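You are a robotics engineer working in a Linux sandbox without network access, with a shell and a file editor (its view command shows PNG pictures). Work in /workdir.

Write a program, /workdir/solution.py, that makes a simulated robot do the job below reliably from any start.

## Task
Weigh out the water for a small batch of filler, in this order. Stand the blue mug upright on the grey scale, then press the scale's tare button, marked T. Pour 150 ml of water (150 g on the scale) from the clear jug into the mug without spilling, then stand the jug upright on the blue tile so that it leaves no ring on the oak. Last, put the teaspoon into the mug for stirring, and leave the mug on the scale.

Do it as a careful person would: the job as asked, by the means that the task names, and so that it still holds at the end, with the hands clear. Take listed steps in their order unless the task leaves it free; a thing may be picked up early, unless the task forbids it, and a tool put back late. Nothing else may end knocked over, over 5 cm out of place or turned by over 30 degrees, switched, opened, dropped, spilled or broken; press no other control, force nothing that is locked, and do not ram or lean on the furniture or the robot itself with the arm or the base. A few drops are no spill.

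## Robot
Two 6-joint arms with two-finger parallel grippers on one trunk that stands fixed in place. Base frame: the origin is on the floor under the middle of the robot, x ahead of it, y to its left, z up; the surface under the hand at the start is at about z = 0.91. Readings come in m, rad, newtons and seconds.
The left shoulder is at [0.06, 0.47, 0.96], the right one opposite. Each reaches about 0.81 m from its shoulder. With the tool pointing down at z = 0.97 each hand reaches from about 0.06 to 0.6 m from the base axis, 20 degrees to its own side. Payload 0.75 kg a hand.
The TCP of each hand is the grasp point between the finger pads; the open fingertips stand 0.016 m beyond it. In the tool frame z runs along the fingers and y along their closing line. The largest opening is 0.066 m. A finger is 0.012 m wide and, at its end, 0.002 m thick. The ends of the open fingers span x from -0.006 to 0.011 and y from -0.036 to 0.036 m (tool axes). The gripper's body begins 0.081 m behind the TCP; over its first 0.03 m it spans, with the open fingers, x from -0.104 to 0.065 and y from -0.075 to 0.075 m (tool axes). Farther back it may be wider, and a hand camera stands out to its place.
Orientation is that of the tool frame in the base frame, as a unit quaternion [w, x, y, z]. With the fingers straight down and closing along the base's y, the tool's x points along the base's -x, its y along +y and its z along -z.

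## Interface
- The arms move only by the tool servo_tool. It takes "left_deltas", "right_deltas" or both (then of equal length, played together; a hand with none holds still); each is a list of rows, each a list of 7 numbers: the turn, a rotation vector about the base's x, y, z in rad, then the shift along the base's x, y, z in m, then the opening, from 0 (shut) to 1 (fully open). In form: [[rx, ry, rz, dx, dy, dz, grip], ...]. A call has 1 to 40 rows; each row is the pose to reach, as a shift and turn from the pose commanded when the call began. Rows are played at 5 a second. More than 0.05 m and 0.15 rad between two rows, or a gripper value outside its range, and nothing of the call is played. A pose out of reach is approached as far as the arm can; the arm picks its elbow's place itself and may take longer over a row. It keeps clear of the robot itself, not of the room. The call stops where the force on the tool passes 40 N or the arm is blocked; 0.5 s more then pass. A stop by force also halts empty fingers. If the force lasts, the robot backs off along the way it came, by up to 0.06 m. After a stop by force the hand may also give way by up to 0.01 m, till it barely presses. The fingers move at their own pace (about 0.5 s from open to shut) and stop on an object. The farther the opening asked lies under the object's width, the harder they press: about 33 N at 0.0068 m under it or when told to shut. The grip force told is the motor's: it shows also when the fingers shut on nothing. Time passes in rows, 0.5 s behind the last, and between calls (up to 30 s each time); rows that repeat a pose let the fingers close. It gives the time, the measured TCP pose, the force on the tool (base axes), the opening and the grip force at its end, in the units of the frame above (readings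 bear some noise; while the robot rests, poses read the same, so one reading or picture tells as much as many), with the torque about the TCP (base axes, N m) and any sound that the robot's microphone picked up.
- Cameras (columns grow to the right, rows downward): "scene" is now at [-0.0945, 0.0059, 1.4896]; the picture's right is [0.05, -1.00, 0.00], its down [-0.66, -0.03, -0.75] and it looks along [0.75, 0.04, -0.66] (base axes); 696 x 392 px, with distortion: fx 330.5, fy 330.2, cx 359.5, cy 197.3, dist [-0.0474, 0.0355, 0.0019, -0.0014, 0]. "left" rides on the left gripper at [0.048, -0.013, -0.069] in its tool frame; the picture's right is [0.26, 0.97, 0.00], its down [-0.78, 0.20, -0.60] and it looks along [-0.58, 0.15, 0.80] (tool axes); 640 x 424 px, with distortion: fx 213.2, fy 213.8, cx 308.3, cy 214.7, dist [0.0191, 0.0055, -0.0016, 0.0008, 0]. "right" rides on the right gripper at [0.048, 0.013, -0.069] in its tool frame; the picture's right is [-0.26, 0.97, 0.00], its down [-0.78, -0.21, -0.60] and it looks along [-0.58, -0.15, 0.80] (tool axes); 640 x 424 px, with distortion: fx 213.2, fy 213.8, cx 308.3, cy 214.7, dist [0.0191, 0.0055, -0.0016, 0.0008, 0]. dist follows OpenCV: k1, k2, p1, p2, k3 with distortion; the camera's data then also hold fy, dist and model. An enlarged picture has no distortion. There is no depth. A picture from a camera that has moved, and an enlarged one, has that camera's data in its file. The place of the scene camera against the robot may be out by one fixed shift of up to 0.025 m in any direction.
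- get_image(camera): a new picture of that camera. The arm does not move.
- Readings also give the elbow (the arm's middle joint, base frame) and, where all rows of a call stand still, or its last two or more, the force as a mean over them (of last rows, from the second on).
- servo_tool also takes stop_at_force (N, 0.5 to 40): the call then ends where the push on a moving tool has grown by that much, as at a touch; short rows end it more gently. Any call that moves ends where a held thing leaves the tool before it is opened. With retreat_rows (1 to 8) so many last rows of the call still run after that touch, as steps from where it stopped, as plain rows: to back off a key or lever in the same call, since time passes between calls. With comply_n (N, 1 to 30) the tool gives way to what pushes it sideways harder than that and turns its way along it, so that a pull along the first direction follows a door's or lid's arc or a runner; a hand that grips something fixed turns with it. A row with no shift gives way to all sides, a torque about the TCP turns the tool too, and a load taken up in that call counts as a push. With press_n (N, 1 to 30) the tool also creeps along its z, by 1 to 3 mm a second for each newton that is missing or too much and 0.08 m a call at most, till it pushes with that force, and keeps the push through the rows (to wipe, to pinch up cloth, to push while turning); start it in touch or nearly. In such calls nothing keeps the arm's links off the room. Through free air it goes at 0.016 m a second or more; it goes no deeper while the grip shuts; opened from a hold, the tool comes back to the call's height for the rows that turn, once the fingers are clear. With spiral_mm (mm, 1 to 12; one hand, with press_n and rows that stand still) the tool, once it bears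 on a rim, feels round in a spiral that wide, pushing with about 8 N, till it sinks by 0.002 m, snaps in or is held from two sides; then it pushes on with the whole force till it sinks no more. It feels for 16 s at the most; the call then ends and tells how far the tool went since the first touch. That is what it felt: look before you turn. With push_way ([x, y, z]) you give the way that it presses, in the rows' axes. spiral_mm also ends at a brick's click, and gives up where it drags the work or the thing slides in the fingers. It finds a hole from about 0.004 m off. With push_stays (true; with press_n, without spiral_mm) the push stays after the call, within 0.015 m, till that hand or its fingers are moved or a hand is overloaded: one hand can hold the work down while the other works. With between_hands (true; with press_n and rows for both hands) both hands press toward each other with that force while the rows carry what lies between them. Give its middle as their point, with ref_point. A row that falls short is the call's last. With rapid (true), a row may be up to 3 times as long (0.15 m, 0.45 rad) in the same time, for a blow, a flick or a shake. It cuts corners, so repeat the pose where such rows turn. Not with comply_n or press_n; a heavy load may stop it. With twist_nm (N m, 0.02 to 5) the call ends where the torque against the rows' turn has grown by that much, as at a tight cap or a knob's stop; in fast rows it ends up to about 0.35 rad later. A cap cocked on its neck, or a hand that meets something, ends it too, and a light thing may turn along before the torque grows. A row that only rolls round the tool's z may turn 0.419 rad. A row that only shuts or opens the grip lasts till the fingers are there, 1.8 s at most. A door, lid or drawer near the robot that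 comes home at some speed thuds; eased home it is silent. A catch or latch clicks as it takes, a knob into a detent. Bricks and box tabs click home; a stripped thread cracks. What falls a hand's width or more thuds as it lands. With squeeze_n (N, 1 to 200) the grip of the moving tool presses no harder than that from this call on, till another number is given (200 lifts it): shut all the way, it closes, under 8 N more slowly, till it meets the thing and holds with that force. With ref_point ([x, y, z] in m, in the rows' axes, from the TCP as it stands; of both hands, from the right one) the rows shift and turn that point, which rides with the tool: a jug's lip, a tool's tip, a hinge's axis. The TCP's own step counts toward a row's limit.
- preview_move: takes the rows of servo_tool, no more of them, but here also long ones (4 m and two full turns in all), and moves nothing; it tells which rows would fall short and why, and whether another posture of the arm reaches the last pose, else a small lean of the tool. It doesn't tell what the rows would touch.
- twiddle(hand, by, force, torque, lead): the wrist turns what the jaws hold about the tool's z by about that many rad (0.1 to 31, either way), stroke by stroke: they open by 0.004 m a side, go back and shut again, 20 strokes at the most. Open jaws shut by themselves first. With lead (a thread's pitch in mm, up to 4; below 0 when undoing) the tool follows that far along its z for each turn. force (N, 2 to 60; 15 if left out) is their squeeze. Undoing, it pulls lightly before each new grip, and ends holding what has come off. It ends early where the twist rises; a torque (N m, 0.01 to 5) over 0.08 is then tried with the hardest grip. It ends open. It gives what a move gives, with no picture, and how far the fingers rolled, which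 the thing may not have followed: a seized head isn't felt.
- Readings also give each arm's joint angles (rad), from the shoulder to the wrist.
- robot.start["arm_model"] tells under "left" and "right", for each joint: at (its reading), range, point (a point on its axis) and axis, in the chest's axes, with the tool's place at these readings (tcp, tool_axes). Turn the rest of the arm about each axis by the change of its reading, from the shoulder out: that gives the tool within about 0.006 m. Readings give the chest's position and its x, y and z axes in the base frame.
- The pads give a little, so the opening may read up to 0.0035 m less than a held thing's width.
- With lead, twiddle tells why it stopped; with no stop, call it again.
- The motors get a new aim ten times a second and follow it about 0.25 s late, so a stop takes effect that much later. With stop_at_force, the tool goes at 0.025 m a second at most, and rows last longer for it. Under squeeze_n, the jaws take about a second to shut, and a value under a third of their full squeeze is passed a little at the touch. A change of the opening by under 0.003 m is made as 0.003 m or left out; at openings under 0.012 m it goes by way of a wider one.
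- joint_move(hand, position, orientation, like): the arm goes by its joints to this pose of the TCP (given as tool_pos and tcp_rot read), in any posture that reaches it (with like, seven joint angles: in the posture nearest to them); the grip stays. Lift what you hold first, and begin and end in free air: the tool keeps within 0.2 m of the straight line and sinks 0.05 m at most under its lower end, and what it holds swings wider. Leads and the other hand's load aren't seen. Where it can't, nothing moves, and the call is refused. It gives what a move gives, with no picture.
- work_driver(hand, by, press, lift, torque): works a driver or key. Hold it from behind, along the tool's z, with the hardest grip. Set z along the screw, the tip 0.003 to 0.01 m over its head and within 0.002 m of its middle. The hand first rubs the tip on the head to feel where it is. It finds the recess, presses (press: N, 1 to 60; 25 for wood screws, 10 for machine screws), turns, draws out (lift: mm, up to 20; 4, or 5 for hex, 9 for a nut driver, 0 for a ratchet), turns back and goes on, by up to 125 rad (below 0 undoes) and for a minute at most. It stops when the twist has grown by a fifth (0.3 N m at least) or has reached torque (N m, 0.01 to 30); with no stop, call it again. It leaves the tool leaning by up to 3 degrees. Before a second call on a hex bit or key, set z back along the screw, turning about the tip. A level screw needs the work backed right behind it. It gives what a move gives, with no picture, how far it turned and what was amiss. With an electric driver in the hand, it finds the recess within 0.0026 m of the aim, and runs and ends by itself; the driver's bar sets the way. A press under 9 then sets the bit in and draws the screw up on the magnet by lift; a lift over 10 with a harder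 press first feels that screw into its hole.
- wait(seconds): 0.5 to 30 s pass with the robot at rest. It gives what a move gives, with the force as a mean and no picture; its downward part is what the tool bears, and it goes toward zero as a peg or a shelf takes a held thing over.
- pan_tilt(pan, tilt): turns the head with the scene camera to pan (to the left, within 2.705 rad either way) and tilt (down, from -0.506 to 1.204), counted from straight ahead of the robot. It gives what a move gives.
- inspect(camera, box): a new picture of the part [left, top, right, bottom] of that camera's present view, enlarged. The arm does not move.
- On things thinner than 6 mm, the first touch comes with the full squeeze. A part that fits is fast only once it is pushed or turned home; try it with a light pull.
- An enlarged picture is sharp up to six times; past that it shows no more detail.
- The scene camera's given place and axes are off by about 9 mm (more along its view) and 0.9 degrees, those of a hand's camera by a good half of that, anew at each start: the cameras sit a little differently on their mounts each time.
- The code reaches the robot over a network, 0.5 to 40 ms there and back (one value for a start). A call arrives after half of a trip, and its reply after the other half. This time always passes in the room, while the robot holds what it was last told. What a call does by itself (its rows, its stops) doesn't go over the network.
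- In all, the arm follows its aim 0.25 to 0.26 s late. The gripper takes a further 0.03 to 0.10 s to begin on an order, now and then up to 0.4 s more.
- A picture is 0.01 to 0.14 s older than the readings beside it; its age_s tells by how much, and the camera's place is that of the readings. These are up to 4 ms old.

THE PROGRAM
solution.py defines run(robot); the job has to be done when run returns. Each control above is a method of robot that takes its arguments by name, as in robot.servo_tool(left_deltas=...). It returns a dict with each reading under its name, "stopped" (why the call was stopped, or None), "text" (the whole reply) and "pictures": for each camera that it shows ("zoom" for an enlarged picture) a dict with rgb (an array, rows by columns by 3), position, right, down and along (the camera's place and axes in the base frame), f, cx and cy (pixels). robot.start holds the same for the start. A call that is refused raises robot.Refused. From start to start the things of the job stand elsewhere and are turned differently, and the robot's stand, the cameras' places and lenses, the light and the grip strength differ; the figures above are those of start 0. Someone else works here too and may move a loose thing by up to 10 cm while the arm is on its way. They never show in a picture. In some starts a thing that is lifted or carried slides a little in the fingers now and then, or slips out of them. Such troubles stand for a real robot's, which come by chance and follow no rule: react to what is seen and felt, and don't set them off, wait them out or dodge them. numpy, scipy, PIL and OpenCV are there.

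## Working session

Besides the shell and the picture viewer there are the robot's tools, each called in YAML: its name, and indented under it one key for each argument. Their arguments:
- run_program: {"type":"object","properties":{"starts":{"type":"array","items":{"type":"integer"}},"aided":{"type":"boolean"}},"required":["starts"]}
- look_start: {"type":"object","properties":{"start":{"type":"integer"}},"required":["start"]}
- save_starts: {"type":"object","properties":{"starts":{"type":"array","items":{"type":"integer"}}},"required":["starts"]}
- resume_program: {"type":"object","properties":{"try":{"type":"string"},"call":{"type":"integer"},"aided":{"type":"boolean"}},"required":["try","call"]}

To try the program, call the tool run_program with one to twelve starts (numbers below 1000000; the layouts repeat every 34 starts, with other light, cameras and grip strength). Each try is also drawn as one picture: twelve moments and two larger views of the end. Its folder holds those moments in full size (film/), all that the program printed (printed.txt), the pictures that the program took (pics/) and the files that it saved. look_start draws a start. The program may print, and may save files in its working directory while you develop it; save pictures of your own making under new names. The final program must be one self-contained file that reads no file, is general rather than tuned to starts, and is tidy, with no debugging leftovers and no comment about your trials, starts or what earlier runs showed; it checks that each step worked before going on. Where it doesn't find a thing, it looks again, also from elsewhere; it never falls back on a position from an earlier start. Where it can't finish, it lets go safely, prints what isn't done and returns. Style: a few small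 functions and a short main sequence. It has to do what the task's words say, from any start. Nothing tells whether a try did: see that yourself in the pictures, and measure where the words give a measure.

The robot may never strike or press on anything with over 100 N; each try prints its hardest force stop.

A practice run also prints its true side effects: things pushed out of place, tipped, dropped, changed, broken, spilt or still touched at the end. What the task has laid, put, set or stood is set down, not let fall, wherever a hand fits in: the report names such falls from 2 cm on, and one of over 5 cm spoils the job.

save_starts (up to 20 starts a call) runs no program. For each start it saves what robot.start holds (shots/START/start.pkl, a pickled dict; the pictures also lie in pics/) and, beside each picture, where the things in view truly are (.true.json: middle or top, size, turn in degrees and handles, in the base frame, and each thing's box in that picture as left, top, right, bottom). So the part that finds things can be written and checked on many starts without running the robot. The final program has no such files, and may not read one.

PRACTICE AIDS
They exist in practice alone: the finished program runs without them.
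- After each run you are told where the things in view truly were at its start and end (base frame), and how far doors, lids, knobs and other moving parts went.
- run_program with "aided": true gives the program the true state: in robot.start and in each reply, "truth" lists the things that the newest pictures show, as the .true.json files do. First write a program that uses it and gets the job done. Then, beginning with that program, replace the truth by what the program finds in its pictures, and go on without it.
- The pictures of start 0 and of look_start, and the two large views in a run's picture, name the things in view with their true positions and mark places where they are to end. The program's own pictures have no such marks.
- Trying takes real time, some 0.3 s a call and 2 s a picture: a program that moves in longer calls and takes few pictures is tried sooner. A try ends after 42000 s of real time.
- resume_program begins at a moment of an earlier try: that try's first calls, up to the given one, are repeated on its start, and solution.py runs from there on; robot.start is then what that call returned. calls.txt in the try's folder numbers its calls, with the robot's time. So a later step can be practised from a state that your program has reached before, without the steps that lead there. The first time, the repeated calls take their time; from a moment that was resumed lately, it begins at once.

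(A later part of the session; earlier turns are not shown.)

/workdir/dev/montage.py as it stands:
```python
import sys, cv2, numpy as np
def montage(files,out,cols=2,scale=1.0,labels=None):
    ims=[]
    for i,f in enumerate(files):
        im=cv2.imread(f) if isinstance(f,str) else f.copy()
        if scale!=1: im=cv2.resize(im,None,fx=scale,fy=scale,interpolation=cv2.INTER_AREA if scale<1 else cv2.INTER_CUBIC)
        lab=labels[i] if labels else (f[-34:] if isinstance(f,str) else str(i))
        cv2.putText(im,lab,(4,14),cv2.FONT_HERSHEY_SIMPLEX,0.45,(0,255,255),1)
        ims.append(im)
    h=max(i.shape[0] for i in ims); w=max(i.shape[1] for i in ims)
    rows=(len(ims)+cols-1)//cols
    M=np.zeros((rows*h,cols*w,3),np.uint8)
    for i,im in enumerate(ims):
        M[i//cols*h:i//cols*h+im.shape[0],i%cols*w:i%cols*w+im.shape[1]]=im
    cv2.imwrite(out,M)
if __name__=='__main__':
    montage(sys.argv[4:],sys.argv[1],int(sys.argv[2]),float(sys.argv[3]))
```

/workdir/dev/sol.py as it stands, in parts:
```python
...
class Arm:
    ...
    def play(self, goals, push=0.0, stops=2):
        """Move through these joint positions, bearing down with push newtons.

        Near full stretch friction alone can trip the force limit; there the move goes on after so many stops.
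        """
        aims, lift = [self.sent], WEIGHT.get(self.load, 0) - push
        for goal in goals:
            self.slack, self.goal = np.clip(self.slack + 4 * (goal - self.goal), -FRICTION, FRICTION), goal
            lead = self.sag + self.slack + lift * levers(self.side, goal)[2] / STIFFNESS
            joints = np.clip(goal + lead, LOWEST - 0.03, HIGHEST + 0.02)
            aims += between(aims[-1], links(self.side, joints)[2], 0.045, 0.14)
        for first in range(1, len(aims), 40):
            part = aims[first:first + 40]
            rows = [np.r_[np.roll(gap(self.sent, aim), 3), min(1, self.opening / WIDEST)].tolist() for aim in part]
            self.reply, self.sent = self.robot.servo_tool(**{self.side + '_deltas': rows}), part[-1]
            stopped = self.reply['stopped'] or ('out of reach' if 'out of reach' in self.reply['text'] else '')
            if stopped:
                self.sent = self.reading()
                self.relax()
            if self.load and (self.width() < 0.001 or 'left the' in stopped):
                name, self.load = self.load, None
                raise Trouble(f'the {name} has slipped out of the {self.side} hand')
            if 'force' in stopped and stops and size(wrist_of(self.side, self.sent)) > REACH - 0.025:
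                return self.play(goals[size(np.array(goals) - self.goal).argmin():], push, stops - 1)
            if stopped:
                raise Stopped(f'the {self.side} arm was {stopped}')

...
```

run_program:
  starts: [1,14,15,16,17,18,19,34]
  aided: true

```text
start 1: the program ran to its end; ended at 349 s after 363 calls; force stops 0; side effects: none; picture: runs/028_start1/film.png
truly, at the start (base frame, m): mug middle [0.743, -0.348, 0.957], turned -58.0 degrees; batch scale middle [0.65, -0.108, 0.919], turned -82.0 degrees; batch scale tare button middle [0.573, -0.175, 0.929], slid to -0.0 (shut 0.0, open 0.002); gauging jug middle [0.474, 0.128, 0.97], turned 154.0 degrees; navy wall tile middle [0.739, 0.156, 0.914], turned -83.0 degrees; teaspoon middle [0.442, -0.229, 0.917], turned -125.0 degrees
truly, at the end (base frame, m): mug middle [0.61, -0.088, 0.975], turned -110.0 degrees; batch scale middle [0.65, -0.108, 0.919], turned -82.0 degrees; batch scale tare button middle [0.573, -0.175, 0.929], slid to -0.0 (shut 0.0, open 0.002); gauging jug middle [0.718, 0.165, 0.978], turned 147.0 degrees; navy wall tile middle [0.739, 0.156, 0.914], turned -83.0 degrees; teaspoon middle [0.64, -0.072, 1.0], turned 177.0 degrees
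truly, parts that move: batch scale tare button slides from 0 (shut) to 2 (open) mm: -0 at the start, -0 to 2 on the way, -0 at the end
Done, with 149 g of water in the mug.

start 14: the program ran to its end; ended at 290 s after 330 calls; force stops 0; side effects: none; picture: runs/028_start14/film.png
truly, at the start (base frame, m): mug middle [0.375, -0.242, 0.957], turned -115.0 degrees; batch scale middle [0.526, -0.039, 0.919], turned 8.0 degrees; gauging jug middle [0.313, 0.162, 0.97], turned 150.0 degrees; navy wall tile middle [0.611, 0.272, 0.914], turned 88.0 degrees; teaspoon middle [0.383, -0.076, 0.917], turned -96.0 degrees
truly, at the end (base frame, m): mug middle [0.517, -0.031, 0.975], turned -154.0 degrees; batch scale middle [0.526, -0.039, 0.919], turned 8.0 degrees; batch scale tare button middle [0.592, -0.117, 0.929], slid to -0.0 (shut 0.0, open 0.002); gauging jug middle [0.598, 0.278, 0.978], turned 145.0 degrees; navy wall tile middle [0.611, 0.272, 0.914], turned 88.0 degrees; teaspoon middle [0.522, -0.003, 0.998], turned -59.0 degrees
truly, parts that move: batch scale tare button slides from 0 (shut) to 2 (open) mm: -0 at the start, -0 to 2 on the way, -0 at the end
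Done, with 149 g of water in the mug.

start 15: the program ran to its end; ended at 356 s after 369 calls; force stops 0; side effects: none; picture: runs/028_start15/film.png
truly, at the start (base frame, m): mug middle [0.462, -0.336, 0.957], turned 90.0 degrees; batch scale middle [0.438, -0.09, 0.919], turned 6.0 degrees; batch scale tare button middle [0.501, -0.17, 0.929], slid to -0.0 (shut 0.0, open 0.002); gauging jug middle [0.353, 0.131, 0.97], turned -51.0 degrees; navy wall tile middle [0.642, 0.173, 0.914], turned 151.0 degrees; teaspoon middle [0.289, -0.157, 0.917], turned 87.0 degrees
truly, at the end (base frame, m): mug middle [0.433, -0.058, 0.975], turned 93.0 degrees; batch scale middle [0.438, -0.09, 0.919], turned 6.0 degrees; batch scale tare button middle [0.501, -0.17, 0.929], slid to -0.0 (shut 0.0, open 0.002); gauging jug middle [0.628, 0.186, 0.978], turned 129.0 degrees; navy wall tile middle [0.642, 0.173, 0.914], turned 152.0 degrees; teaspoon middle [0.44, -0.051, 1.001], turned -92.0 degrees
truly, parts that move: batch scale tare button slides from 0 (shut) to 2 (open) mm: -0 at the start, -0 to 2 on the way, -0 at the end
Done, with 149 g of water in the mug.

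start 16: the program ran to its end; ended at 308 s after 344 calls; force stops 0; side effects: none; picture: runs/028_start16/film.png
truly, at the start (base frame, m): mug middle [0.532, -0.305, 0.957], turned -45.0 degrees; batch scale middle [0.535, -0.021, 0.919], turned -88.0 degrees; batch scale tare button middle [0.451, -0.079, 0.929], slid to -0.0 (shut 0.0, open 0.002); gauging jug middle [0.411, 0.179, 0.97], turned -168.0 degrees; navy wall tile middle [0.607, 0.211, 0.914], turned 71.0 degrees; teaspoon middle [0.364, -0.222, 0.917], turned 73.0 degrees
truly, at the end (base frame, m): mug middle [0.542, -0.048, 0.975], turned -42.0 degrees; batch scale middle [0.535, -0.021, 0.919], turned -88.0 degrees; batch scale tare button middle [0.451, -0.079, 0.929], slid to -0.0 (shut 0.0, open 0.002); gauging jug middle [0.593, 0.223, 0.978], turned 126.0 degrees; navy wall tile middle [0.607, 0.211, 0.914], turned 71.0 degrees; teaspoon middle [0.543, -0.018, 1.0], turned -134.0 degrees
truly, parts that move: batch scale tare button slides from 0 (shut) to 2 (open) mm: -0 at the start, -0 to 2 on the way, -0 at the end
Done, with 149 g of water in the mug.

start 17: the program ran to its end; ended at 358 s after 368 calls; force stops 0; side effects: none; picture: runs/028_start17/film.png
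truly, at the start (base frame, m): mug middle [0.672, -0.342, 0.957], turned 56.0 degrees; batch scale middle [0.615, -0.1, 0.919], turned -90.0 degrees; batch scale tare button middle [0.529, -0.155, 0.929], slid to -0.0 (shut 0.0, open 0.002); gauging jug middle [0.432, 0.082, 0.97], turned -165.0 degrees; navy wall tile middle [0.755, 0.182, 0.914], turned 162.0 degrees; teaspoon middle [0.445, -0.257, 0.917], turned -100.0 degrees
truly, at the end (base frame, m): mug middle [0.568, -0.064, 0.975], turned -164.0 degrees; batch scale middle [0.615, -0.1, 0.919], turned -90.0 degrees; batch scale tare button middle [0.529, -0.155, 0.929], slid to -0.0 (shut 0.0, open 0.002); gauging jug middle [0.726, 0.186, 0.978], turned 156.0 degrees; navy wall tile middle [0.755, 0.182, 0.914], turned 162.0 degrees; teaspoon middle [0.603, -0.042, 1.001], turned -122.0 degrees
truly, parts that move: batch scale tare button slides from 0 (shut) to 2 (open) mm: -0 at the start, -0 to 2 on the way, -0 at the end
Done, with 150 g of water in the mug.

start 18: the program ran to its end; ended at 304 s after 328 calls; force stops 0; side effects: none; picture: runs/028_start18/film.png
truly, at the start (base frame, m): mug middle [0.593, -0.295, 0.957], turned 135.0 degrees; batch scale middle [0.64, 0.052, 0.919], turned -20.0 degrees; batch scale tare button middle [0.662, -0.048, 0.929], slid to -0.0 (shut 0.0, open 0.002); gauging jug middle [0.441, 0.298, 0.97], turned 83.0 degrees; navy wall tile middle [0.752, 0.325, 0.914], turned 23.0 degrees; teaspoon middle [0.416, 0.1, 0.917], turned 56.0 degrees
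truly, at the end (base frame, m): mug middle [0.575, 0.033, 0.975], turned -157.0 degrees; batch scale middle [0.64, 0.052, 0.919], turned -20.0 degrees; batch scale tare button middle [0.662, -0.048, 0.929], slid to -0.0 (shut 0.0, open 0.002); gauging jug middle [0.747, 0.33, 0.978], turned 172.0 degrees; navy wall tile middle [0.752, 0.325, 0.914], turned 23.0 degrees; teaspoon middle [0.602, 0.023, 0.998], turned 119.0 degrees
truly, parts that move: batch scale tare button slides from 0 (shut) to 2 (open) mm: -0 at the start, -0 to 2 on the way, -0 at the end
Done, with 150 g of water in the mug.

start 19: the program ran to its end; ended at 390 s after 412 calls; force stops 2, the hardest at 58 N; side effects: none; picture: runs/028_start19/film.png
truly, at the start (base frame, m): mug middle [0.448, -0.417, 0.957], turned 116.0 degrees; batch scale middle [0.537, -0.168, 0.919], turned -104.0 degrees; batch scale tare button middle [0.44, -0.201, 0.929], slid to -0.0 (shut 0.0, open 0.002); gauging jug middle [0.377, 0.064, 0.97], turned -9.0 degrees; navy wall tile middle [0.644, 0.009, 0.914], turned -8.0 degrees; teaspoon middle [0.332, -0.351, 0.917], turned 100.0 degrees
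truly, at the end (base frame, m): mug middle [0.517, -0.102, 0.975], turned 107.0 degrees; batch scale middle [0.537, -0.168, 0.919], turned -104.0 degrees; batch scale tare button middle [0.44, -0.201, 0.929], slid to -0.0 (shut 0.0, open 0.002); gauging jug middle [0.614, 0.022, 0.978], turned 139.0 degrees; navy wall tile middle [0.644, 0.009, 0.914], turned -8.0 degrees; teaspoon middle [0.529, -0.098, 1.0], turned -106.0 degrees
truly, parts that move: batch scale tare button slides from 0 (shut) to 2 (open) mm: -0 at the start, -0 to 2 on the way, -0 at the end
Trying to pour the water: the handle of the jug points elsewhere.
Trying to put the teaspoon into the mug: the right arm was stopped in row 1 (right hand): the force on the tool passed its limit at 42 N (the readings are from after the stop); the commanded pose is now the measured one.
Trying to put the teaspoon into the mug: the right arm was stopped in row 1 (right hand): the force on the tool passed its limit at 58 N (the readings are from after the stop); the commanded pose is now the measured one.
Done, with 149 g of water in the mug.

start 34: the program ran to its end; ended at 249 s after 220 calls; force stops 1, the hardest at 41 N; side effects: spilled 38 ml or g; gauging jug is still touched; something was spilt; picture: runs/028_start34/film.png
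truly, at the start (base frame, m): mug middle [0.447, -0.3, 0.957], turned 163.0 degrees; batch scale middle [0.541, -0.045, 0.919], turned 100.0 degrees; gauging jug middle [0.391, 0.188, 0.97], turned -172.0 degrees; navy wall tile middle [0.629, 0.229, 0.914], turned 17.0 degrees; teaspoon middle [0.321, -0.019, 0.917], turned 156.0 degrees
truly, at the end (base frame, m): mug middle [0.508, -0.049, 0.975], turned -170.0 degrees; batch scale middle [0.541, -0.045, 0.919], turned 100.0 degrees; gauging jug middle [0.388, 0.224, 1.016], turned -167.0 degrees; navy wall tile middle [0.629, 0.229, 0.914], turned 17.0 degrees; teaspoon middle [0.321, -0.019, 0.917], turned 156.0 degrees; filler powder pot middle [0.73, -0.142, 0.965], turned 90.0 degrees
truly, parts that move: batch scale tare button slides from 0 (shut) to 2 (open) mm: -0 at the start, -0 to 2 on the way, -0 at the end
Trying to pour the water: the left arm was out of reach.
Trying to pour the water: the left arm has no clear way.
Trying to pour the water: the left arm has no clear way.
Trying to pour the water: the left arm has no clear way.
Trying to pour the water: the left arm has no clear way.
Trying to pour the water: the left arm has no clear way.
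Trying to pour the water: the left arm was out of reach.
Trying to pour the water: the left arm was stopped in row 4 (left hand): the arm was blocked (hand on something outside); the commanded pose is now the measured one.
Trying to let go: the left arm was stopped in row 5 (left hand): the arm was blocked; the commanded pose is now the measured one.
Trying to let go: the left arm was stopped in row 4 (left hand): the arm was blocked (hand on something outside); the commanded pose is now the measured one.
Trying to let go: the left arm was stopped in row 4 (left hand): the arm was blocked (hand on something outside); the commanded pose is now the measured one.
Trying to let go: the left arm was stopped in row 4 (left hand): the arm was blocked; the commanded pose is now the measured one.
Trying to let go: the left arm was stopped in row 4 (left hand): the arm was blocked (hand on something outside); the commanded pose is now the measured one.
Trying to let go: the left arm was stopped in row 4 (left hand): the arm was blocked; the commanded pose is now the measured one.
Trying to let go: the left arm was stopped in row 4 (left hand): the arm was blocked (hand on something outside); the commanded pose is now the measured one.
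Trying to let go: the left arm was stopped in row 4 (left hand): the arm was blocked; the commanded pose is now the measured one.
Not done: pour the water; stand the jug on the tile; put the teaspoon into the mug
```

```bash
cd /workdir; awk '/== STEP pour/{f=1} f' runs/028_start34/log.txt | sed 's/  */ /g;s/servo_tool //' | grep -v -E "inspect|get_image|update|match (sc|ti|cu|sp)" | cut -c1-130 | head -75
```

```text
 == STEP pour the water wall 185 cpu 15
 CHECKPOINT pour 105
 -- match mug 0.53
 -- match jug 0.5
 >> take jug
108 t149.5 l n32 p[ 292.9 171.6 1083.9] F[ 0.9 -1.3 8. ] w40.0
109 t150.2 l n1 p[ 293.7 171.8 1072.9] F[-1.1 -1.5 7.6] w40.0
110 t150.9 l n1 p[ 292.1 169.7 1069. ] F[-2.3 12.4 -5.3] w40.0
 -- register n165 [ -1.9 -1.1 0.6 -0.8 1.7 -18.7]
 -- match jug 0.46
 -- match jug 0.58
 -- spin jug (427 217 910 y-171 t0) (427 217 910 y-171 t0)
113 t153.7 l n7 p[ 344.5 178.4 1023.3] F[-0.9 -3. 6.5] w40.0
114 t154.4 l n1 p[ 346. 178.8 1022.1] F[-6.7 11.5 -2.9] w40.0
115 t155.1 l n1 p[ 346.3 177. 1023.9] F[-2. 2.5 -9.1] w40.0
116 t155.8 l n1 p[ 346.3 176.5 1024.4] F[ -0.3 2.7 -10.3] w40.0
 -- register n118 [-0.4 -1.1 2.7 12.1 -4. 5.3]
 -- match jug None
 -- match jug 0.48
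119 t157.9 l n4 p[359.5 178.8 996.2] F[-0.1 -2.4 7.2] w40.0
 -- register n93 [-1.1 0.4 -1.5 -2.1 -5.7 -2.3]
 -- match jug None
 -- match jug 0.53
122 t159.5 l n1 p[359.8 178.4 994.7] F[-3.1 3.5 4.2] w4.8
123 t160.7 l n3 p[ 361.4 178.2 1021.8] F[ -0.1 0.5 -14.1] w4.8
124 t161.4 l n1 p[ 361. 177.9 1023.2] F[-4. 10.8 -9.1] w4.8
125 t162.1 l n1 p[ 360.6 178.9 1021.5] F[ 1.3 -2.6 5.3] w4.8
126 t162.8 l n1 p[ 360.3 178.8 1017.7] F[-0.7 2.8 0.1] w4.8
 -- register n92 [-3.7 -3.1 -0.8 -8.2 7.6 19. ]
 -- register ['jug'] n61 [ -3.2 0.7 1.3 -25.3 43.2 -20. ]
 -- register ['jug'] n52 [ -1. 1.1 3.5 2.2 -160.1 -19.4]
 -- register ['jug'] n48 [ 0.9 0.6 5.4 44.6 -367.3 -14.6]
 -- track (422 216 932 y-172 t3) ERR [-4.6 -0.1 0.9] yaw -171 tilt 0
 -- match mug 0.55
 >> post_lookout
131 t172.4 r n32 p[ 584.2 -178.9 1040.8] F[-10.9 -4.1 0.1] w66.1
 -- register n101 [-1.5 -0.4 3.9 1.8 -6.7 -8. ]
133 t177.1 l n18 p[ 566.7 54.3 1052.9] F[-21.6 16.6 -3.6] w8.4
134 t177.9 l n1 p[ 565.7 52.9 1050.9] F[-19.3 16.2 -1. ] w8.4
135 t178.6 l n1 p[ 564.4 50.8 1050.1] F[13.6 -9.1 13.4] w8.4
136 t179.5 l n1 p[ 563.9 50.6 1050. ] F[11.1 -7.1 10.4] w8.4
137 t180.3 l n1 p[ 563.1 51.7 1050.2] F[ 13.7 -11.1 13.6] w8.4
138 t181.0 l n1 p[ 563.4 54.9 1050.5] F[-0.1 -0.7 10. ] w8.4
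 -- register n33 [ -4.4 3.2 -0.7 -16.9 0.1 -2.1]
 -- match mug 0.56
 -- match mug 0.56
 -- register n31 [ -5.5 5.8 0.3 -11.9 -0.8 -2.7]
 -- register ['jug'] n0 [ -4. 0.8 -3.6 177.9 18.5 -5.7]
 -- register ['jug'] n44 [ -1.9 -0.5 -7.9 217.4 105.5 -20.1]
 -- register ['jug'] n0 [ -3.2 -0.4 -6.7 45.8 -88.2 -43.6]
 -- track (587 79 949 y135 t27) ERR [ 10.5 -11.6 22.2] yaw 136 tilt 58
144 t186.8 l n28 p[ 543.3 38.7 1043.9] F[ 0. 3.6 -9.1] w7.3
145 t187.6 l n31 p[ 542.8 35.5 1050.8] F[ 3.2 -0.6 -9.6] w7.3
 >> recover
146 t188.8 l n3 p[ 543.8 30.1 1100.6] F[ 1.9 0. -11.3] w7.3
147 t189.7 l n2 p[ 541.6 36.4 1073.2] F[ 13.2 -10.3 -4.4] w7.3
 -- register n34 [ -5.5 3.7 -0. -7.4 -16.6 -5.2]
 -- register ['jug'] n36 [ 0.6 0.6 -4.4 58.4 -48.4 -61.1]
 -- register ['jug'] n39 [ -1.2 2.4 -2.1 194.1 115.2 71. ]
 -- register ['jug'] n54 [ -1. 4.9 -3. 211.9 226.9 199.3]
 -- track (581 116 996 y155 t58) ERR [-12.9 0.1 11.1] yaw 158 tilt 58
 >> set_down
 >> recover
151 t192.2 l n3 p[ 542.3 35.6 1101. ] F[ 4.6 0.7 -8.7] w7.3
 -- register n8 [-3.4 3.9 2.2 -6.8 -9.4 -3.9]
 -- register ['jug'] n65 [ 7.5 -1.7 -5.3 -0.9 -32.8 26.3]
 -- register ['jug'] n53 [ -1.5 -1.8 0.3 178.1 101.3 148.3]
 -- register ['jug'] n46 [ -3.3 6.3 -1.3 285.3 185.7 202.9]
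 -- track (590 113 1018 y157 t57) ERR [-5.7 -0.6 4.1] yaw 158 tilt 57
 >> set_down
 >> recover
155 t194.7 l n3 p[ 544.1 33.4 1129.3] F[ 2.4 -2.1 -6.7] w7.3
 -- register n0 [-1. -0.6 0.8 -1.2 0.9 -1.3]
 -- register ['jug'] n69 [ -0.4 -2.5 -1.3 4.5 -30.9 50. ]
 -- register ['jug'] n65 [ 1.9 -0.8 -1.6 173.4 106.7 152.9]
```

View /workdir/runs/028_start34/film.png

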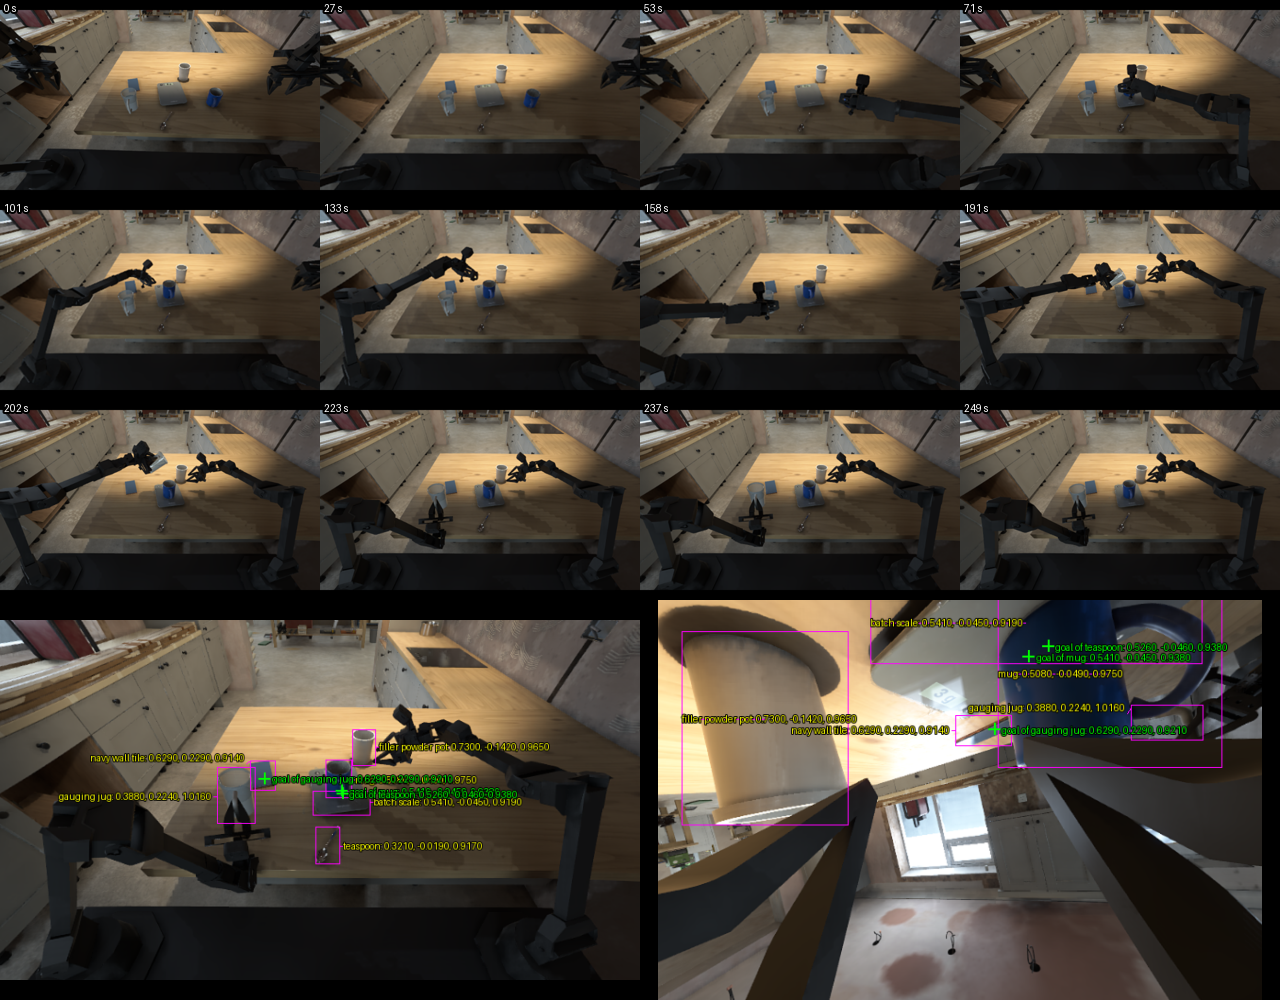

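```bash
cd /workdir && ls runs/028_start34/pics | grep png | awk -F_ '$1>=130 && $1<=165' | tr '\n' ' '; python - <<'E'
import sys,glob; sys.path.insert(0,'dev')
from montage import montage
fs=[f for f in sorted(glob.glob('runs/028_start34/pics/*.png')) if 134<=int(f.split('/')[-1][:3])<=153 and 'scene' not in f]
montage(fs[:9],'dev/m1.png',3,0.65)
E
```

```text
130_left.png 135_zoom.png 136_left.png 139_zoom.png 140_left.png 146_left.png 147_zoom.png 148_scene.png 149_zoom.png 151_right.png 159_zoom.png 160_left.png 161_left.png 162_zoom.png 163_scene.png 
```

View /workdir/dev/m1.png

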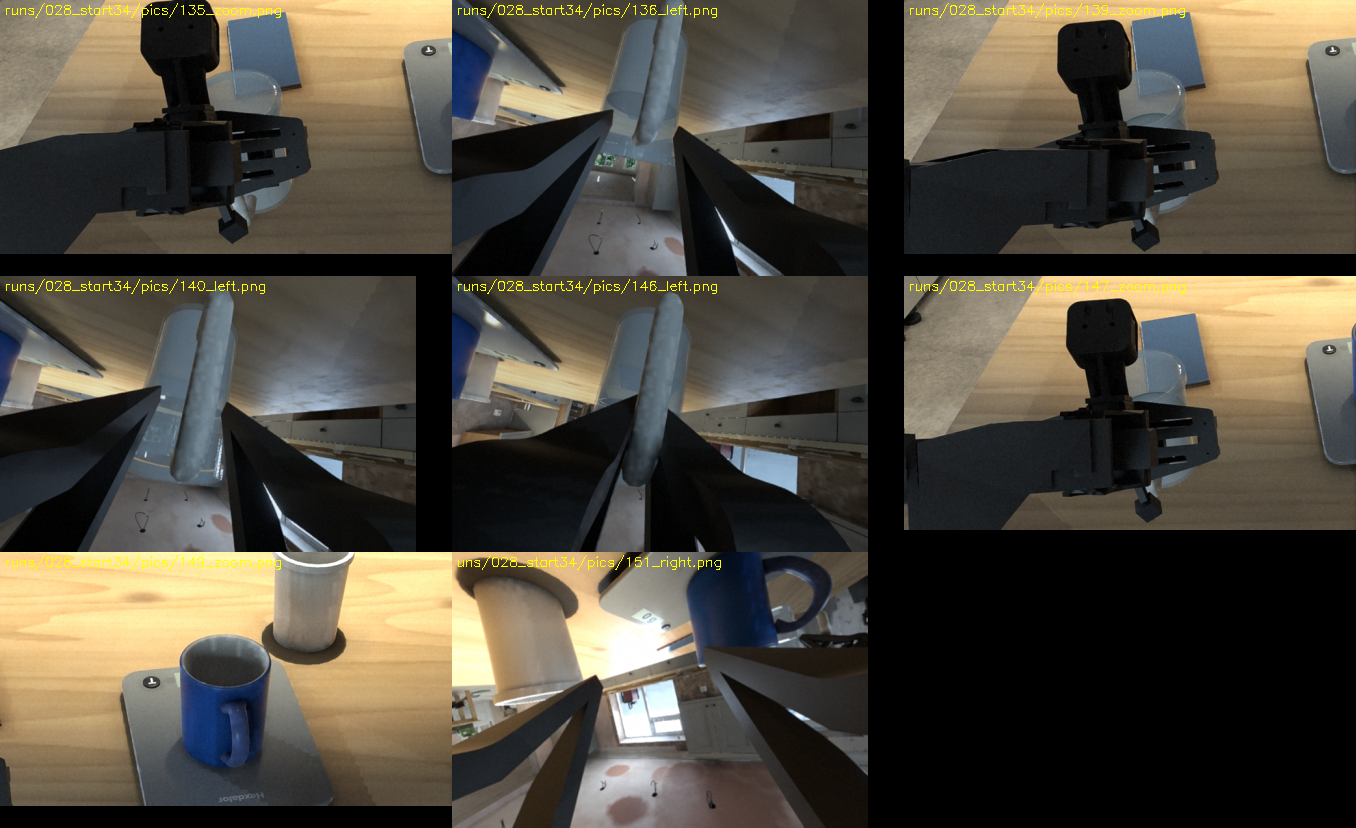

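```bash
cd /workdir && python - <<'E'
import sys,glob; sys.path.insert(0,'dev')
from montage import montage
d='runs/028_start34/pics/'
montage([d+'159_zoom.png',d+'160_left.png',d+'162_zoom.png',d+'163_scene.png'],'dev/m1.png',2,0.95)
E
```

```text
(no output)
```

View /workdir/dev/m1.png

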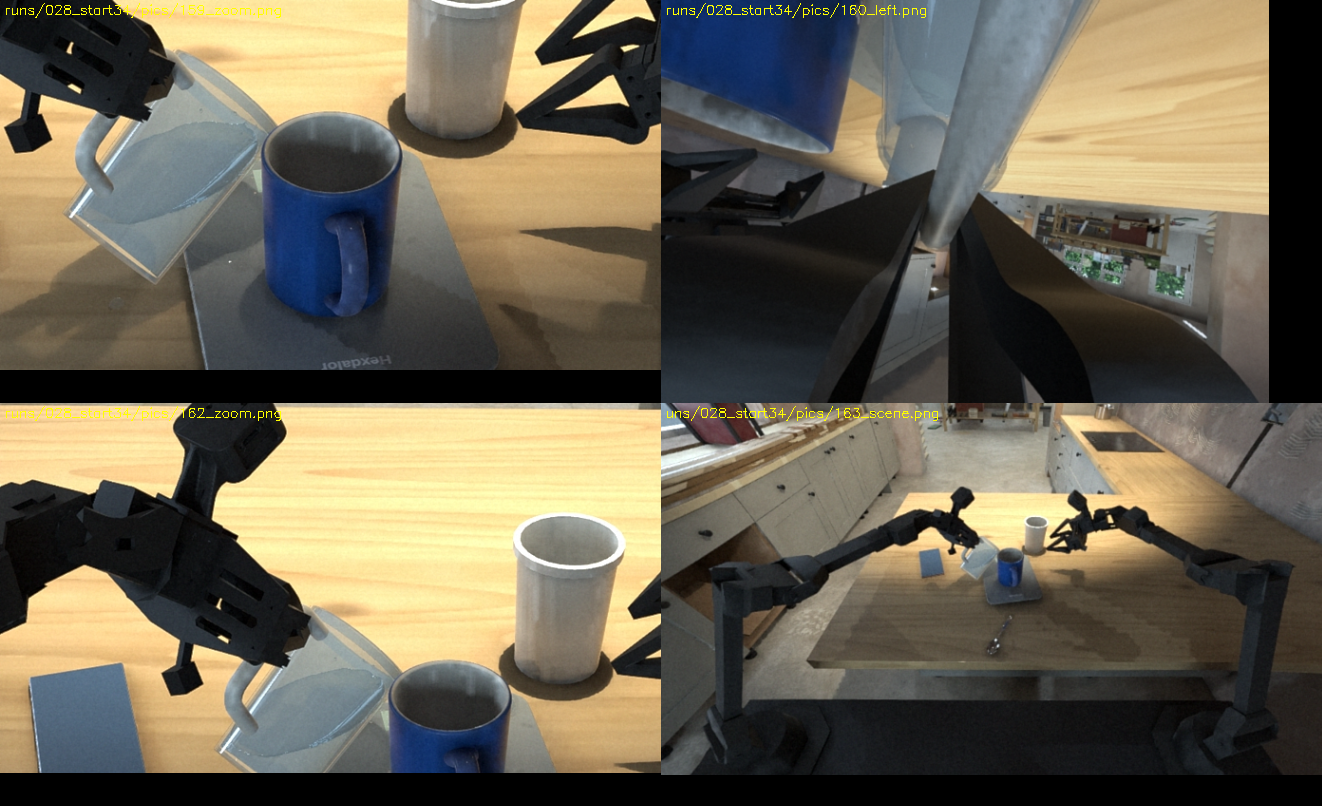

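```bash
cd /workdir; ls; ls runs | tail -30; wc -l parts/*.py; cat dev/build.sh; cat dev/test_full.py
```

```text
dev
parts
pics
runs
shots
solution.py
start0
022_start0
022_start10
022_start3
023_start3
024_start1
024_start2
024_start3
024_start4
024_start5
024_start6
024_start7
024_start8
025_start0
026_start0
027_start1
027_start10
027_start11
027_start12
027_start13
027_start4
027_start8
027_start9
028_start1
028_start14
028_start15
028_start16
028_start17
028_start18
028_start19
028_start34
  109 parts/p1.py
  213 parts/p2.py
  232 parts/p3.py
  173 parts/p4.py
  241 parts/p5.py
  211 parts/p6.py
  350 parts/p7.py
 1529 total
cat /workdir/parts/p*.py > /workdir/dev/sol.py
import sys; sys.path.insert(0,'/workdir/dev')
import dbg, sol
def run(robot): sol.run(dbg.instrument(robot,'truth' in robot.start))
```

```bash
cd /workdir; cat parts/p1.py parts/p2.py
```

```text
"""Weigh out the water for a batch of filler.

The head camera maps the table, each hand's camera tells where that hand truly is in the map, and
every move is planned against the map. The pour is steered by reading the scale's display.
Poses are 4x4 matrices; a thing's frame stands at its foot, with x along its handle or length.
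"""
from contextlib import suppress
from itertools import islice, product

import cv2
import numpy as np
from scipy.linalg import block_diag
from scipy.spatial.transform import Rotation

TARGET = 150
TABLE = 0.91
TURN = 2 * np.pi
RADIUS = dict(mug=0.039, jug=0.0425, cup=0.0435)
HEIGHT = dict(mug=0.095, jug=0.12, cup=0.113, scale=0.018, tile=0.008, spoon=0.014)
HALF = dict(scale=(0.085, 0.11), tile=(0.075, 0.0375), spoon=(0.07, 0.015))
BASE = dict(mug='scale', jug='tile')
WEIGHT = dict(mug=2.9, jug=3.5, spoon=0.2)
BUTTON = np.array([0.055, -0.086, 0.021])
DISPLAY = np.array([0.0, -0.085, 0.018])


class Trouble(Exception):
    """A step can't be finished."""


class Stopped(Trouble):
    """The robot has cut a move short."""


# ------------------------------------------------------------------------------------- geometry

def rot(axis, angle):
    """The pose turned about x, y or z."""
    i, j = dict(x=(1, 2), y=(2, 0), z=(0, 1))[axis]
    pose = np.eye(4)
    pose[i, i] = pose[j, j] = np.cos(angle)
    pose[j, i], pose[i, j] = np.sin(angle), -np.sin(angle)
    return pose


def shift(x=0.0, y=0.0, z=0.0):
    pose = np.eye(4)
    pose[:3, 3] = x, y, z
    return pose


def inv(pose):
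    return np.linalg.inv(pose)


def flat(x, y, yaw, z=TABLE):
    return shift(x, y, z) @ rot('z', yaw)


def heading(vector):
    return np.arctan2(vector[1], vector[0])


def put(pose, points):
    return np.asarray(points) @ pose[:3, :3].T + pose[:3, 3]


def nudge(pose, step):
    """The pose shifted by step[:3] and turned about its own origin by step[3:], in base axes."""
    moved = shift(*(pose[:3, 3] + step[:3]))
    moved[:3, :3] = cv2.Rodrigues(np.array(step[3:6], float))[0] @ pose[:3, :3]
    return moved


def gap(start, end):
    """The step that nudges start into end."""
    turn = Rotation.from_matrix(end[:3, :3] @ start[:3, :3].T)
    return np.r_[end[:3, 3] - start[:3, 3], turn.as_rotvec()]


def size(vector):
    return np.linalg.norm(vector, axis=-1)


def arc(radius, z, count, first=0.0, last=TURN):
    angles = np.linspace(first, last, count)
    return np.c_[radius * np.cos(angles), radius * np.sin(angles), np.full(count, z)]


def grid(*axes):
    return np.array(list(product(*axes)), float)


def through(corners, step):
    """Evenly spaced points on the polyline through the corners."""
    corners = np.asarray(corners, float)
    run = np.r_[0, np.cumsum(size(np.diff(corners, axis=0)))]
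    marks = np.linspace(0, run[-1], max(2, round(run[-1] / step) + 1))
    return np.stack([np.interp(marks, run, column) for column in corners.T], 1)


def outline(length, width, corner, z, step):
    """A rectangle with rounded corners, counter-clockwise."""
    bends = [arc(corner, z, 5, k * TURN / 4, (k + 1) * TURN / 4)
             + [sx * (length / 2 - corner), sy * (width / 2 - corner), 0]
             for k, (sx, sy) in enumerate([(1, 1), (-1, 1), (-1, -1), (1, -1)])]
    return through(np.vstack(bends + [bends[0][:1]]), step)


# --------------------------------------------------------------------------------------- shapes
# An edge is a row of point and tangent. Which edges show depends on the eye's place.

HANDLE = dict(
    mug=through([[0.042, 0, 0.076], [0.054, 0, 0.08], [0.066, 0, 0.074], [0.0725, 0, 0.058],
                 [0.069, 0, 0.04], [0.059, 0, 0.026], [0.043, 0, 0.016]], 0.006),
    jug=through([[0.043, 0, 0.104], [0.069, 0, 0.103], [0.079, 0, 0.092], [0.0775, 0, 0.04],
                 [0.068, 0, 0.028], [0.04, 0, 0.025]], 0.006))
WALL = dict(mug=(0.039, 0.039), jug=(0.0343, 0.0388), cup=(0.0345, 0.04))
SPOON_BOWL = arc(1, 0, 25) * [0.0225, 0.0145, 0] + [0.048, 0, 0.009]
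SPOON_SIDE = through([[-0.068, 0.004, 0.001], [-0.05, 0.0045, 0.001], [-0.03, 0.004, 0.003],
                      [0.0, 0.0026, 0.009], [0.02, 0.002, 0.012]], 0.006)
SCALE_TOP = outline(0.17, 0.22, 0.02, 0.0175, 0.009)
SCALE_FACE = [outline(0.06, 0.024, 0.0005, 0, 0.004) + DISPLAY, arc(0.009, -0.0015, 13) + BUTTON]
TILE_TOP = outline(0.15, 0.075, 0.0005, 0.008, 0.008)


def curves(*lines):
    return np.vstack([np.c_[line, np.gradient(line, axis=0)] for line in lines])


def plate_edges(top, low, eye):
    edges = curves(top)
    facing = (eye[0] - edges[:, 0]) * edges[:, 4] > (eye[1] - edges[:, 1]) * edges[:, 3]
    edges[facing, 2] = low
    return edges


def wall_edges(name, eye):
    (foot, top), height, front = WALL[name], HEIGHT[name], heading(eye)
    half = np.arccos(np.clip((foot + (top - foot) * eye[2] / height) / size(eye[:2]), 0.01, 0.9))
    low, high = arc(foot, 0, 2, front - half, front + half), arc(top, height, 2, front - half, front + half)
    sides = np.linspace(low, high, 16)[1:-1]
    return curves(sides[:, 0], sides[:, 1],
                  arc(RADIUS[name] - 0.0007, height - 0.0007, 20, front + 1.6, front + 4.68),
                  arc(RADIUS[name] - 0.0018, height, 14 if name == 'mug' else 6, front - 1.3, front + 1.3),
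                  arc(foot - 0.0008 * (name == 'mug'), 0.0015, 14, front - half + 0.2, front + half - 0.2))


def handle_edges(name, eye):
    middle = HANDLE[name]
    across = np.cross(np.gradient(middle, axis=0), eye - middle)
    across *= np.array([0.005, 0.007, 0.005]) / size(across)[:, None]
    edges = curves(middle + across, middle - across)
    if name == 'mug':
        edges[hidden_by('mug', np.eye(4), edges[:, :3], eye), 2] = 10
    return edges


def hidden_by(name, pose, points, eye, more=0.0):
    """Which points a vessel hides from the eye."""
    points, eye = put(inv(pose), points), put(inv(pose), eye)
    rays = (eye - points) / size((eye - points)[:, :2])[:, None]
    nearest = -(points * rays)[:, :2].sum(1)
    chord = nearest ** 2 - size(points[:, :2]) ** 2 + (RADIUS[name] + more) ** 2
    entry = nearest - np.sqrt(np.abs(chord))
    return (chord > 0) & (nearest > 0) & (points[:, 2] + entry * rays[:, 2] < HEIGHT[name] + more)


def edges_of(name, pose, camera, handle=True):
    """The edges of a thing at this pose, in the base frame."""
    eye = put(inv(pose), camera[:3, 3])
    if name == 'scale':
        edges = np.vstack([plate_edges(SCALE_TOP, 0.011, eye), curves(*SCALE_FACE)])
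    elif name == 'tile':
        edges = plate_edges(TILE_TOP, 0.005, eye)
    elif name == 'spoon':
        edges = curves(SPOON_BOWL, SPOON_SIDE, SPOON_SIDE * [1, -1, 1])
    elif handle and name in HANDLE:
        edges = np.vstack([wall_edges(name, eye), handle_edges(name, eye)])
    else:
        edges = wall_edges(name, eye)
    return np.c_[put(pose, edges[:, :3]), edges[:, 3:] @ pose[:3, :3].T]


def patch_of(name):
    """Points on a thing and points just beside it; a vessel is taken to face the camera with its x."""
    if name in RADIUS:
        foot, top = WALL[name]
        wall = [arc(foot + (top - foot) * k, HEIGHT[name] * k, 5, -1.1, 1.1) for k in (0.1, 0.35, 0.6, 0.85)]
        beside = [grid([0], [-top - 0.01, top + 0.01], HEIGHT[name] * np.array([0.3, 0.55, 0.8])),
                  arc(foot + 0.012, 0, 6, -1.3, 1.3), arc(top + 0.012, HEIGHT[name], 6, 1.9, 4.4)]
        return np.vstack(wall), np.vstack(beside)
    if name == 'spoon':
        bowl, stem = SPOON_BOWL[:-1:2] - [0.048, 0, 0], SPOON_SIDE[::2] * [1, 0, 1] - [0.048, 0, 0]
        return (np.vstack([bowl * [0.75, 0.7, 1], stem]),
                np.vstack([bowl[[0, 1, 2, 3, 4, 8, 9, 10, 11]] * [1.4, 1.7, 1], stem + [0, 0.014, 0],
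                           stem - [0, 0.014, 0]]))
    length, width = (0.17, 0.22) if name == 'scale' else (0.15, 0.075)
    inner, outer = (outline(length + more, width + more, 0.02, HEIGHT[name] / 2, 0.025) for more in (-0.025, 0.025))
    return np.vstack([inner, inner[::3] * [0.5, 0.4, 1]]), outer


# ------------------------------------------------------------------------------------- pictures

class View:
    """A picture with its camera. The mask marks what is hidden in it."""

    def __init__(self, picture, finest=1e4):
        scale = min(1.0, finest / picture['f'])
        self.rgb = cv2.resize(picture['rgb'], None, fx=scale, fy=scale, interpolation=cv2.INTER_AREA)
        self.focal = np.array([picture['f'], picture.get('fy', picture['f'])]) * scale
        self.centre = (np.array([picture['cx'], picture['cy']]) + 0.5) * scale - 0.5
        self.lens = picture.get('dist', np.zeros(5))
        self.camera = shift(*picture['position'])
        axes = np.c_[picture['right'], picture['down'], picture['along']]
        self.camera[:3, :3] = Rotation.from_matrix(axes).as_matrix()
        log = cv2.GaussianBlur(np.log(self.rgb.astype(np.float32) + 8), (0, 0), 0.8)
        self.colour = log @ np.float32([[0.33, -1.6, -1.2], [0.34, 0, 2.4], [0.33, 1.6, -1.2]])
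        self.extent = np.array(self.rgb.shape[1::-1])
        self.mask, self.oak = np.zeros(self.rgb.shape[:2], np.uint8), 0.0

    def project(self, points, camera=None):
        camera = self.camera if camera is None else camera
        local = (np.asarray(points) - camera[:3, 3]) @ camera[:3, :3]
        x, y = (local[..., k] / np.maximum(local[..., 2], 1e-3) for k in (0, 1))
        k1, k2, p1, p2, _ = self.lens
        r = np.minimum(x * x + y * y, 6)
        bulge = 1 + k1 * r + k2 * r * r
        pixels = np.stack([x * bulge + 2 * p1 * x * y + p2 * (r + 2 * x * x),
                           y * bulge + 2 * p2 * x * y + p1 * (r + 2 * y * y)], -1)
        return np.clip(pixels * self.focal + self.centre, -5000, 5000)

    def box_round(self, points):
        pixels = self.project(points)
        half = self.extent / 2 * np.clip((np.ptp(pixels, axis=0) / self.extent).max(), 1 / 6, 1)
        middle = np.clip((pixels.min(0) + pixels.max(0)) / 2, half, self.extent - half)
        return [int(k) for k in (*(middle - half), *(middle + half))]

    def sample(self, image, pixels):
        pixels = np.float32(pixels).reshape(len(pixels), -1, 2)
        return cv2.remap(image, pixels, None, cv2.INTER_LINEAR, borderMode=cv2.BORDER_REPLICATE)

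    def find_oak(self):
        """Note how blue the bare table looks."""
        pixels = self.project(grid(np.arange(0.3, 0.7, 0.01), np.arange(-0.4, 0.4, 0.01), [TABLE]))
        seen = self.sample(self.colour, pixels)[self.shows(pixels), 0, 1]
        self.oak = np.median(seen) if len(seen) else 0.0

    def shows(self, pixels):
        inside = ((pixels > 3) & (pixels < self.extent - 4)).all(-1)
        return inside & (self.sample(self.mask, pixels).reshape(inside.shape) == 0)

    def hide(self, points):
        cv2.fillConvexPoly(self.mask, cv2.convexHull(np.int32(self.project(points))), 1)

    def hide_balls(self, balls):
        depths = put(inv(self.camera), balls[:, :3])[:, 2]
        for pixel, radius, depth in zip(self.project(balls[:, :3]), balls[:, 3], depths):
            if depth > 0.1:
                cv2.circle(self.mask, (int(pixel[0]), int(pixel[1])), int(self.focal[0] * (radius + 0.003) / depth), 1, -1)

    def trace(self, edges, camera=None):
        """Where the edges lie in the picture, and their normals there."""
        pixels = self.project(edges[..., :3], camera)
        along = self.project(edges[..., :3] + 0.01 * edges[..., 3:], camera) - pixels
        return pixels, along[..., ::-1] * [1, -1] / (size(along)[..., None] + 1e-12)

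    def agreement(self, pixels, normals, blur=1.0, unseen=0.0):
        """For each of several guesses, how well the picture's edges run with the guessed ones."""
        smooth = cv2.GaussianBlur(self.colour, (0, 0), blur) * blur
        dx, dy = (self.sample(cv2.Sobel(smooth, -1, *way) / 8, pixels) for way in ((1, 0), (0, 1)))
        nx, ny = normals[..., :1], normals[..., 1:]
        across, along = size(dx * nx + dy * ny), size(dx * ny - dy * nx)
        return np.where(self.shows(pixels), (across - along) / (across + along + 0.05), unseen).mean(1)

    def snap(self, pixels, normals, reach):
        """The strongest edge near each pixel, and how far it is to be trusted."""
        steps = np.arange(-reach - 1, reach + 1.01, 0.5)
        line = pixels[:, None] + steps[:, None] * normals[:, None]
        along = normals[:, None, ::-1] * [1, -1]
        profile = sum(self.sample(self.colour, line + k * along) for k in (-1.5, 0, 1.5)) / 3
        slope, steps = size(profile[:, 4:] - profile[:, :-4]), steps[2:-2]
        best = np.clip((slope * np.exp(-0.8 * (steps / reach) ** 2)).argmax(1), 1, len(steps) - 2)
        before, peak, after = (slope[np.arange(len(best)), best + k] for k in (-1, 0, 1))
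        offset = steps[best] + np.clip((after - before) / np.maximum(2 * peak - before - after, 1e-6), -2, 2) / 4
        return pixels + offset[:, None] * normals, self.shows(pixels) * np.minimum(peak / 0.12, 1)


def fit_edges(views, model, spread, reaches, start=None):
    """Fit x, known to lie near 0 within spread, so that model(x, i) = (camera, edges) matches view i.

    Gives x, the share of the visible edge points that match, their number, and the covariance of x.
    """
    spread = np.asarray(spread, float)
    x = np.zeros(len(spread)) if start is None else np.array(start, float)

    def traced(x):
        return [view.trace(*model(x, i)[::-1]) for i, view in enumerate(views)]

    for reach in reaches:
        traces = traced(x)
        normals = np.vstack([normal for _, normal in traces])
        snaps = [view.snap(*trace, reach) for view, trace in zip(views, traces)]
        found, trust = (np.concatenate(part) for part in zip(*snaps))

        def misfit(x):
            return ((np.vstack([pixels for pixels, _ in traced(x)]) - found) * normals).sum(1) * trust

        blur = np.concatenate([view.focal[0] * 0.0005 / size(edges[:, :3] - camera[:3, 3])
                               for i, view in enumerate(views) for camera, edges in [model(x, i)]])
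        miss, noise = misfit(x), np.hypot(max(0.35, reach / 5), blur)
        slopes = np.stack([(misfit(x + 1e-4 * step) - miss) / 1e-4 for step in np.diag(spread)], 1)
        slopes[np.abs(slopes).max(1) > 3000] = 0
        for _ in range(4):
            weight = 1 / (noise ** 2 + miss ** 2)
            normal = slopes.T @ (weight[:, None] * slopes) + np.eye(len(x))
            x = x - spread * np.linalg.solve(normal, slopes.T @ (weight * miss) + x / spread)
            miss = misfit(x)
    matches = np.sum((np.abs(miss) < np.hypot(0.7, blur) * trust) & (trust > 0.5))
    return x, matches / max(np.sum(trust > 0), 20), matches, np.linalg.inv(normal) * np.outer(spread, spread)
```

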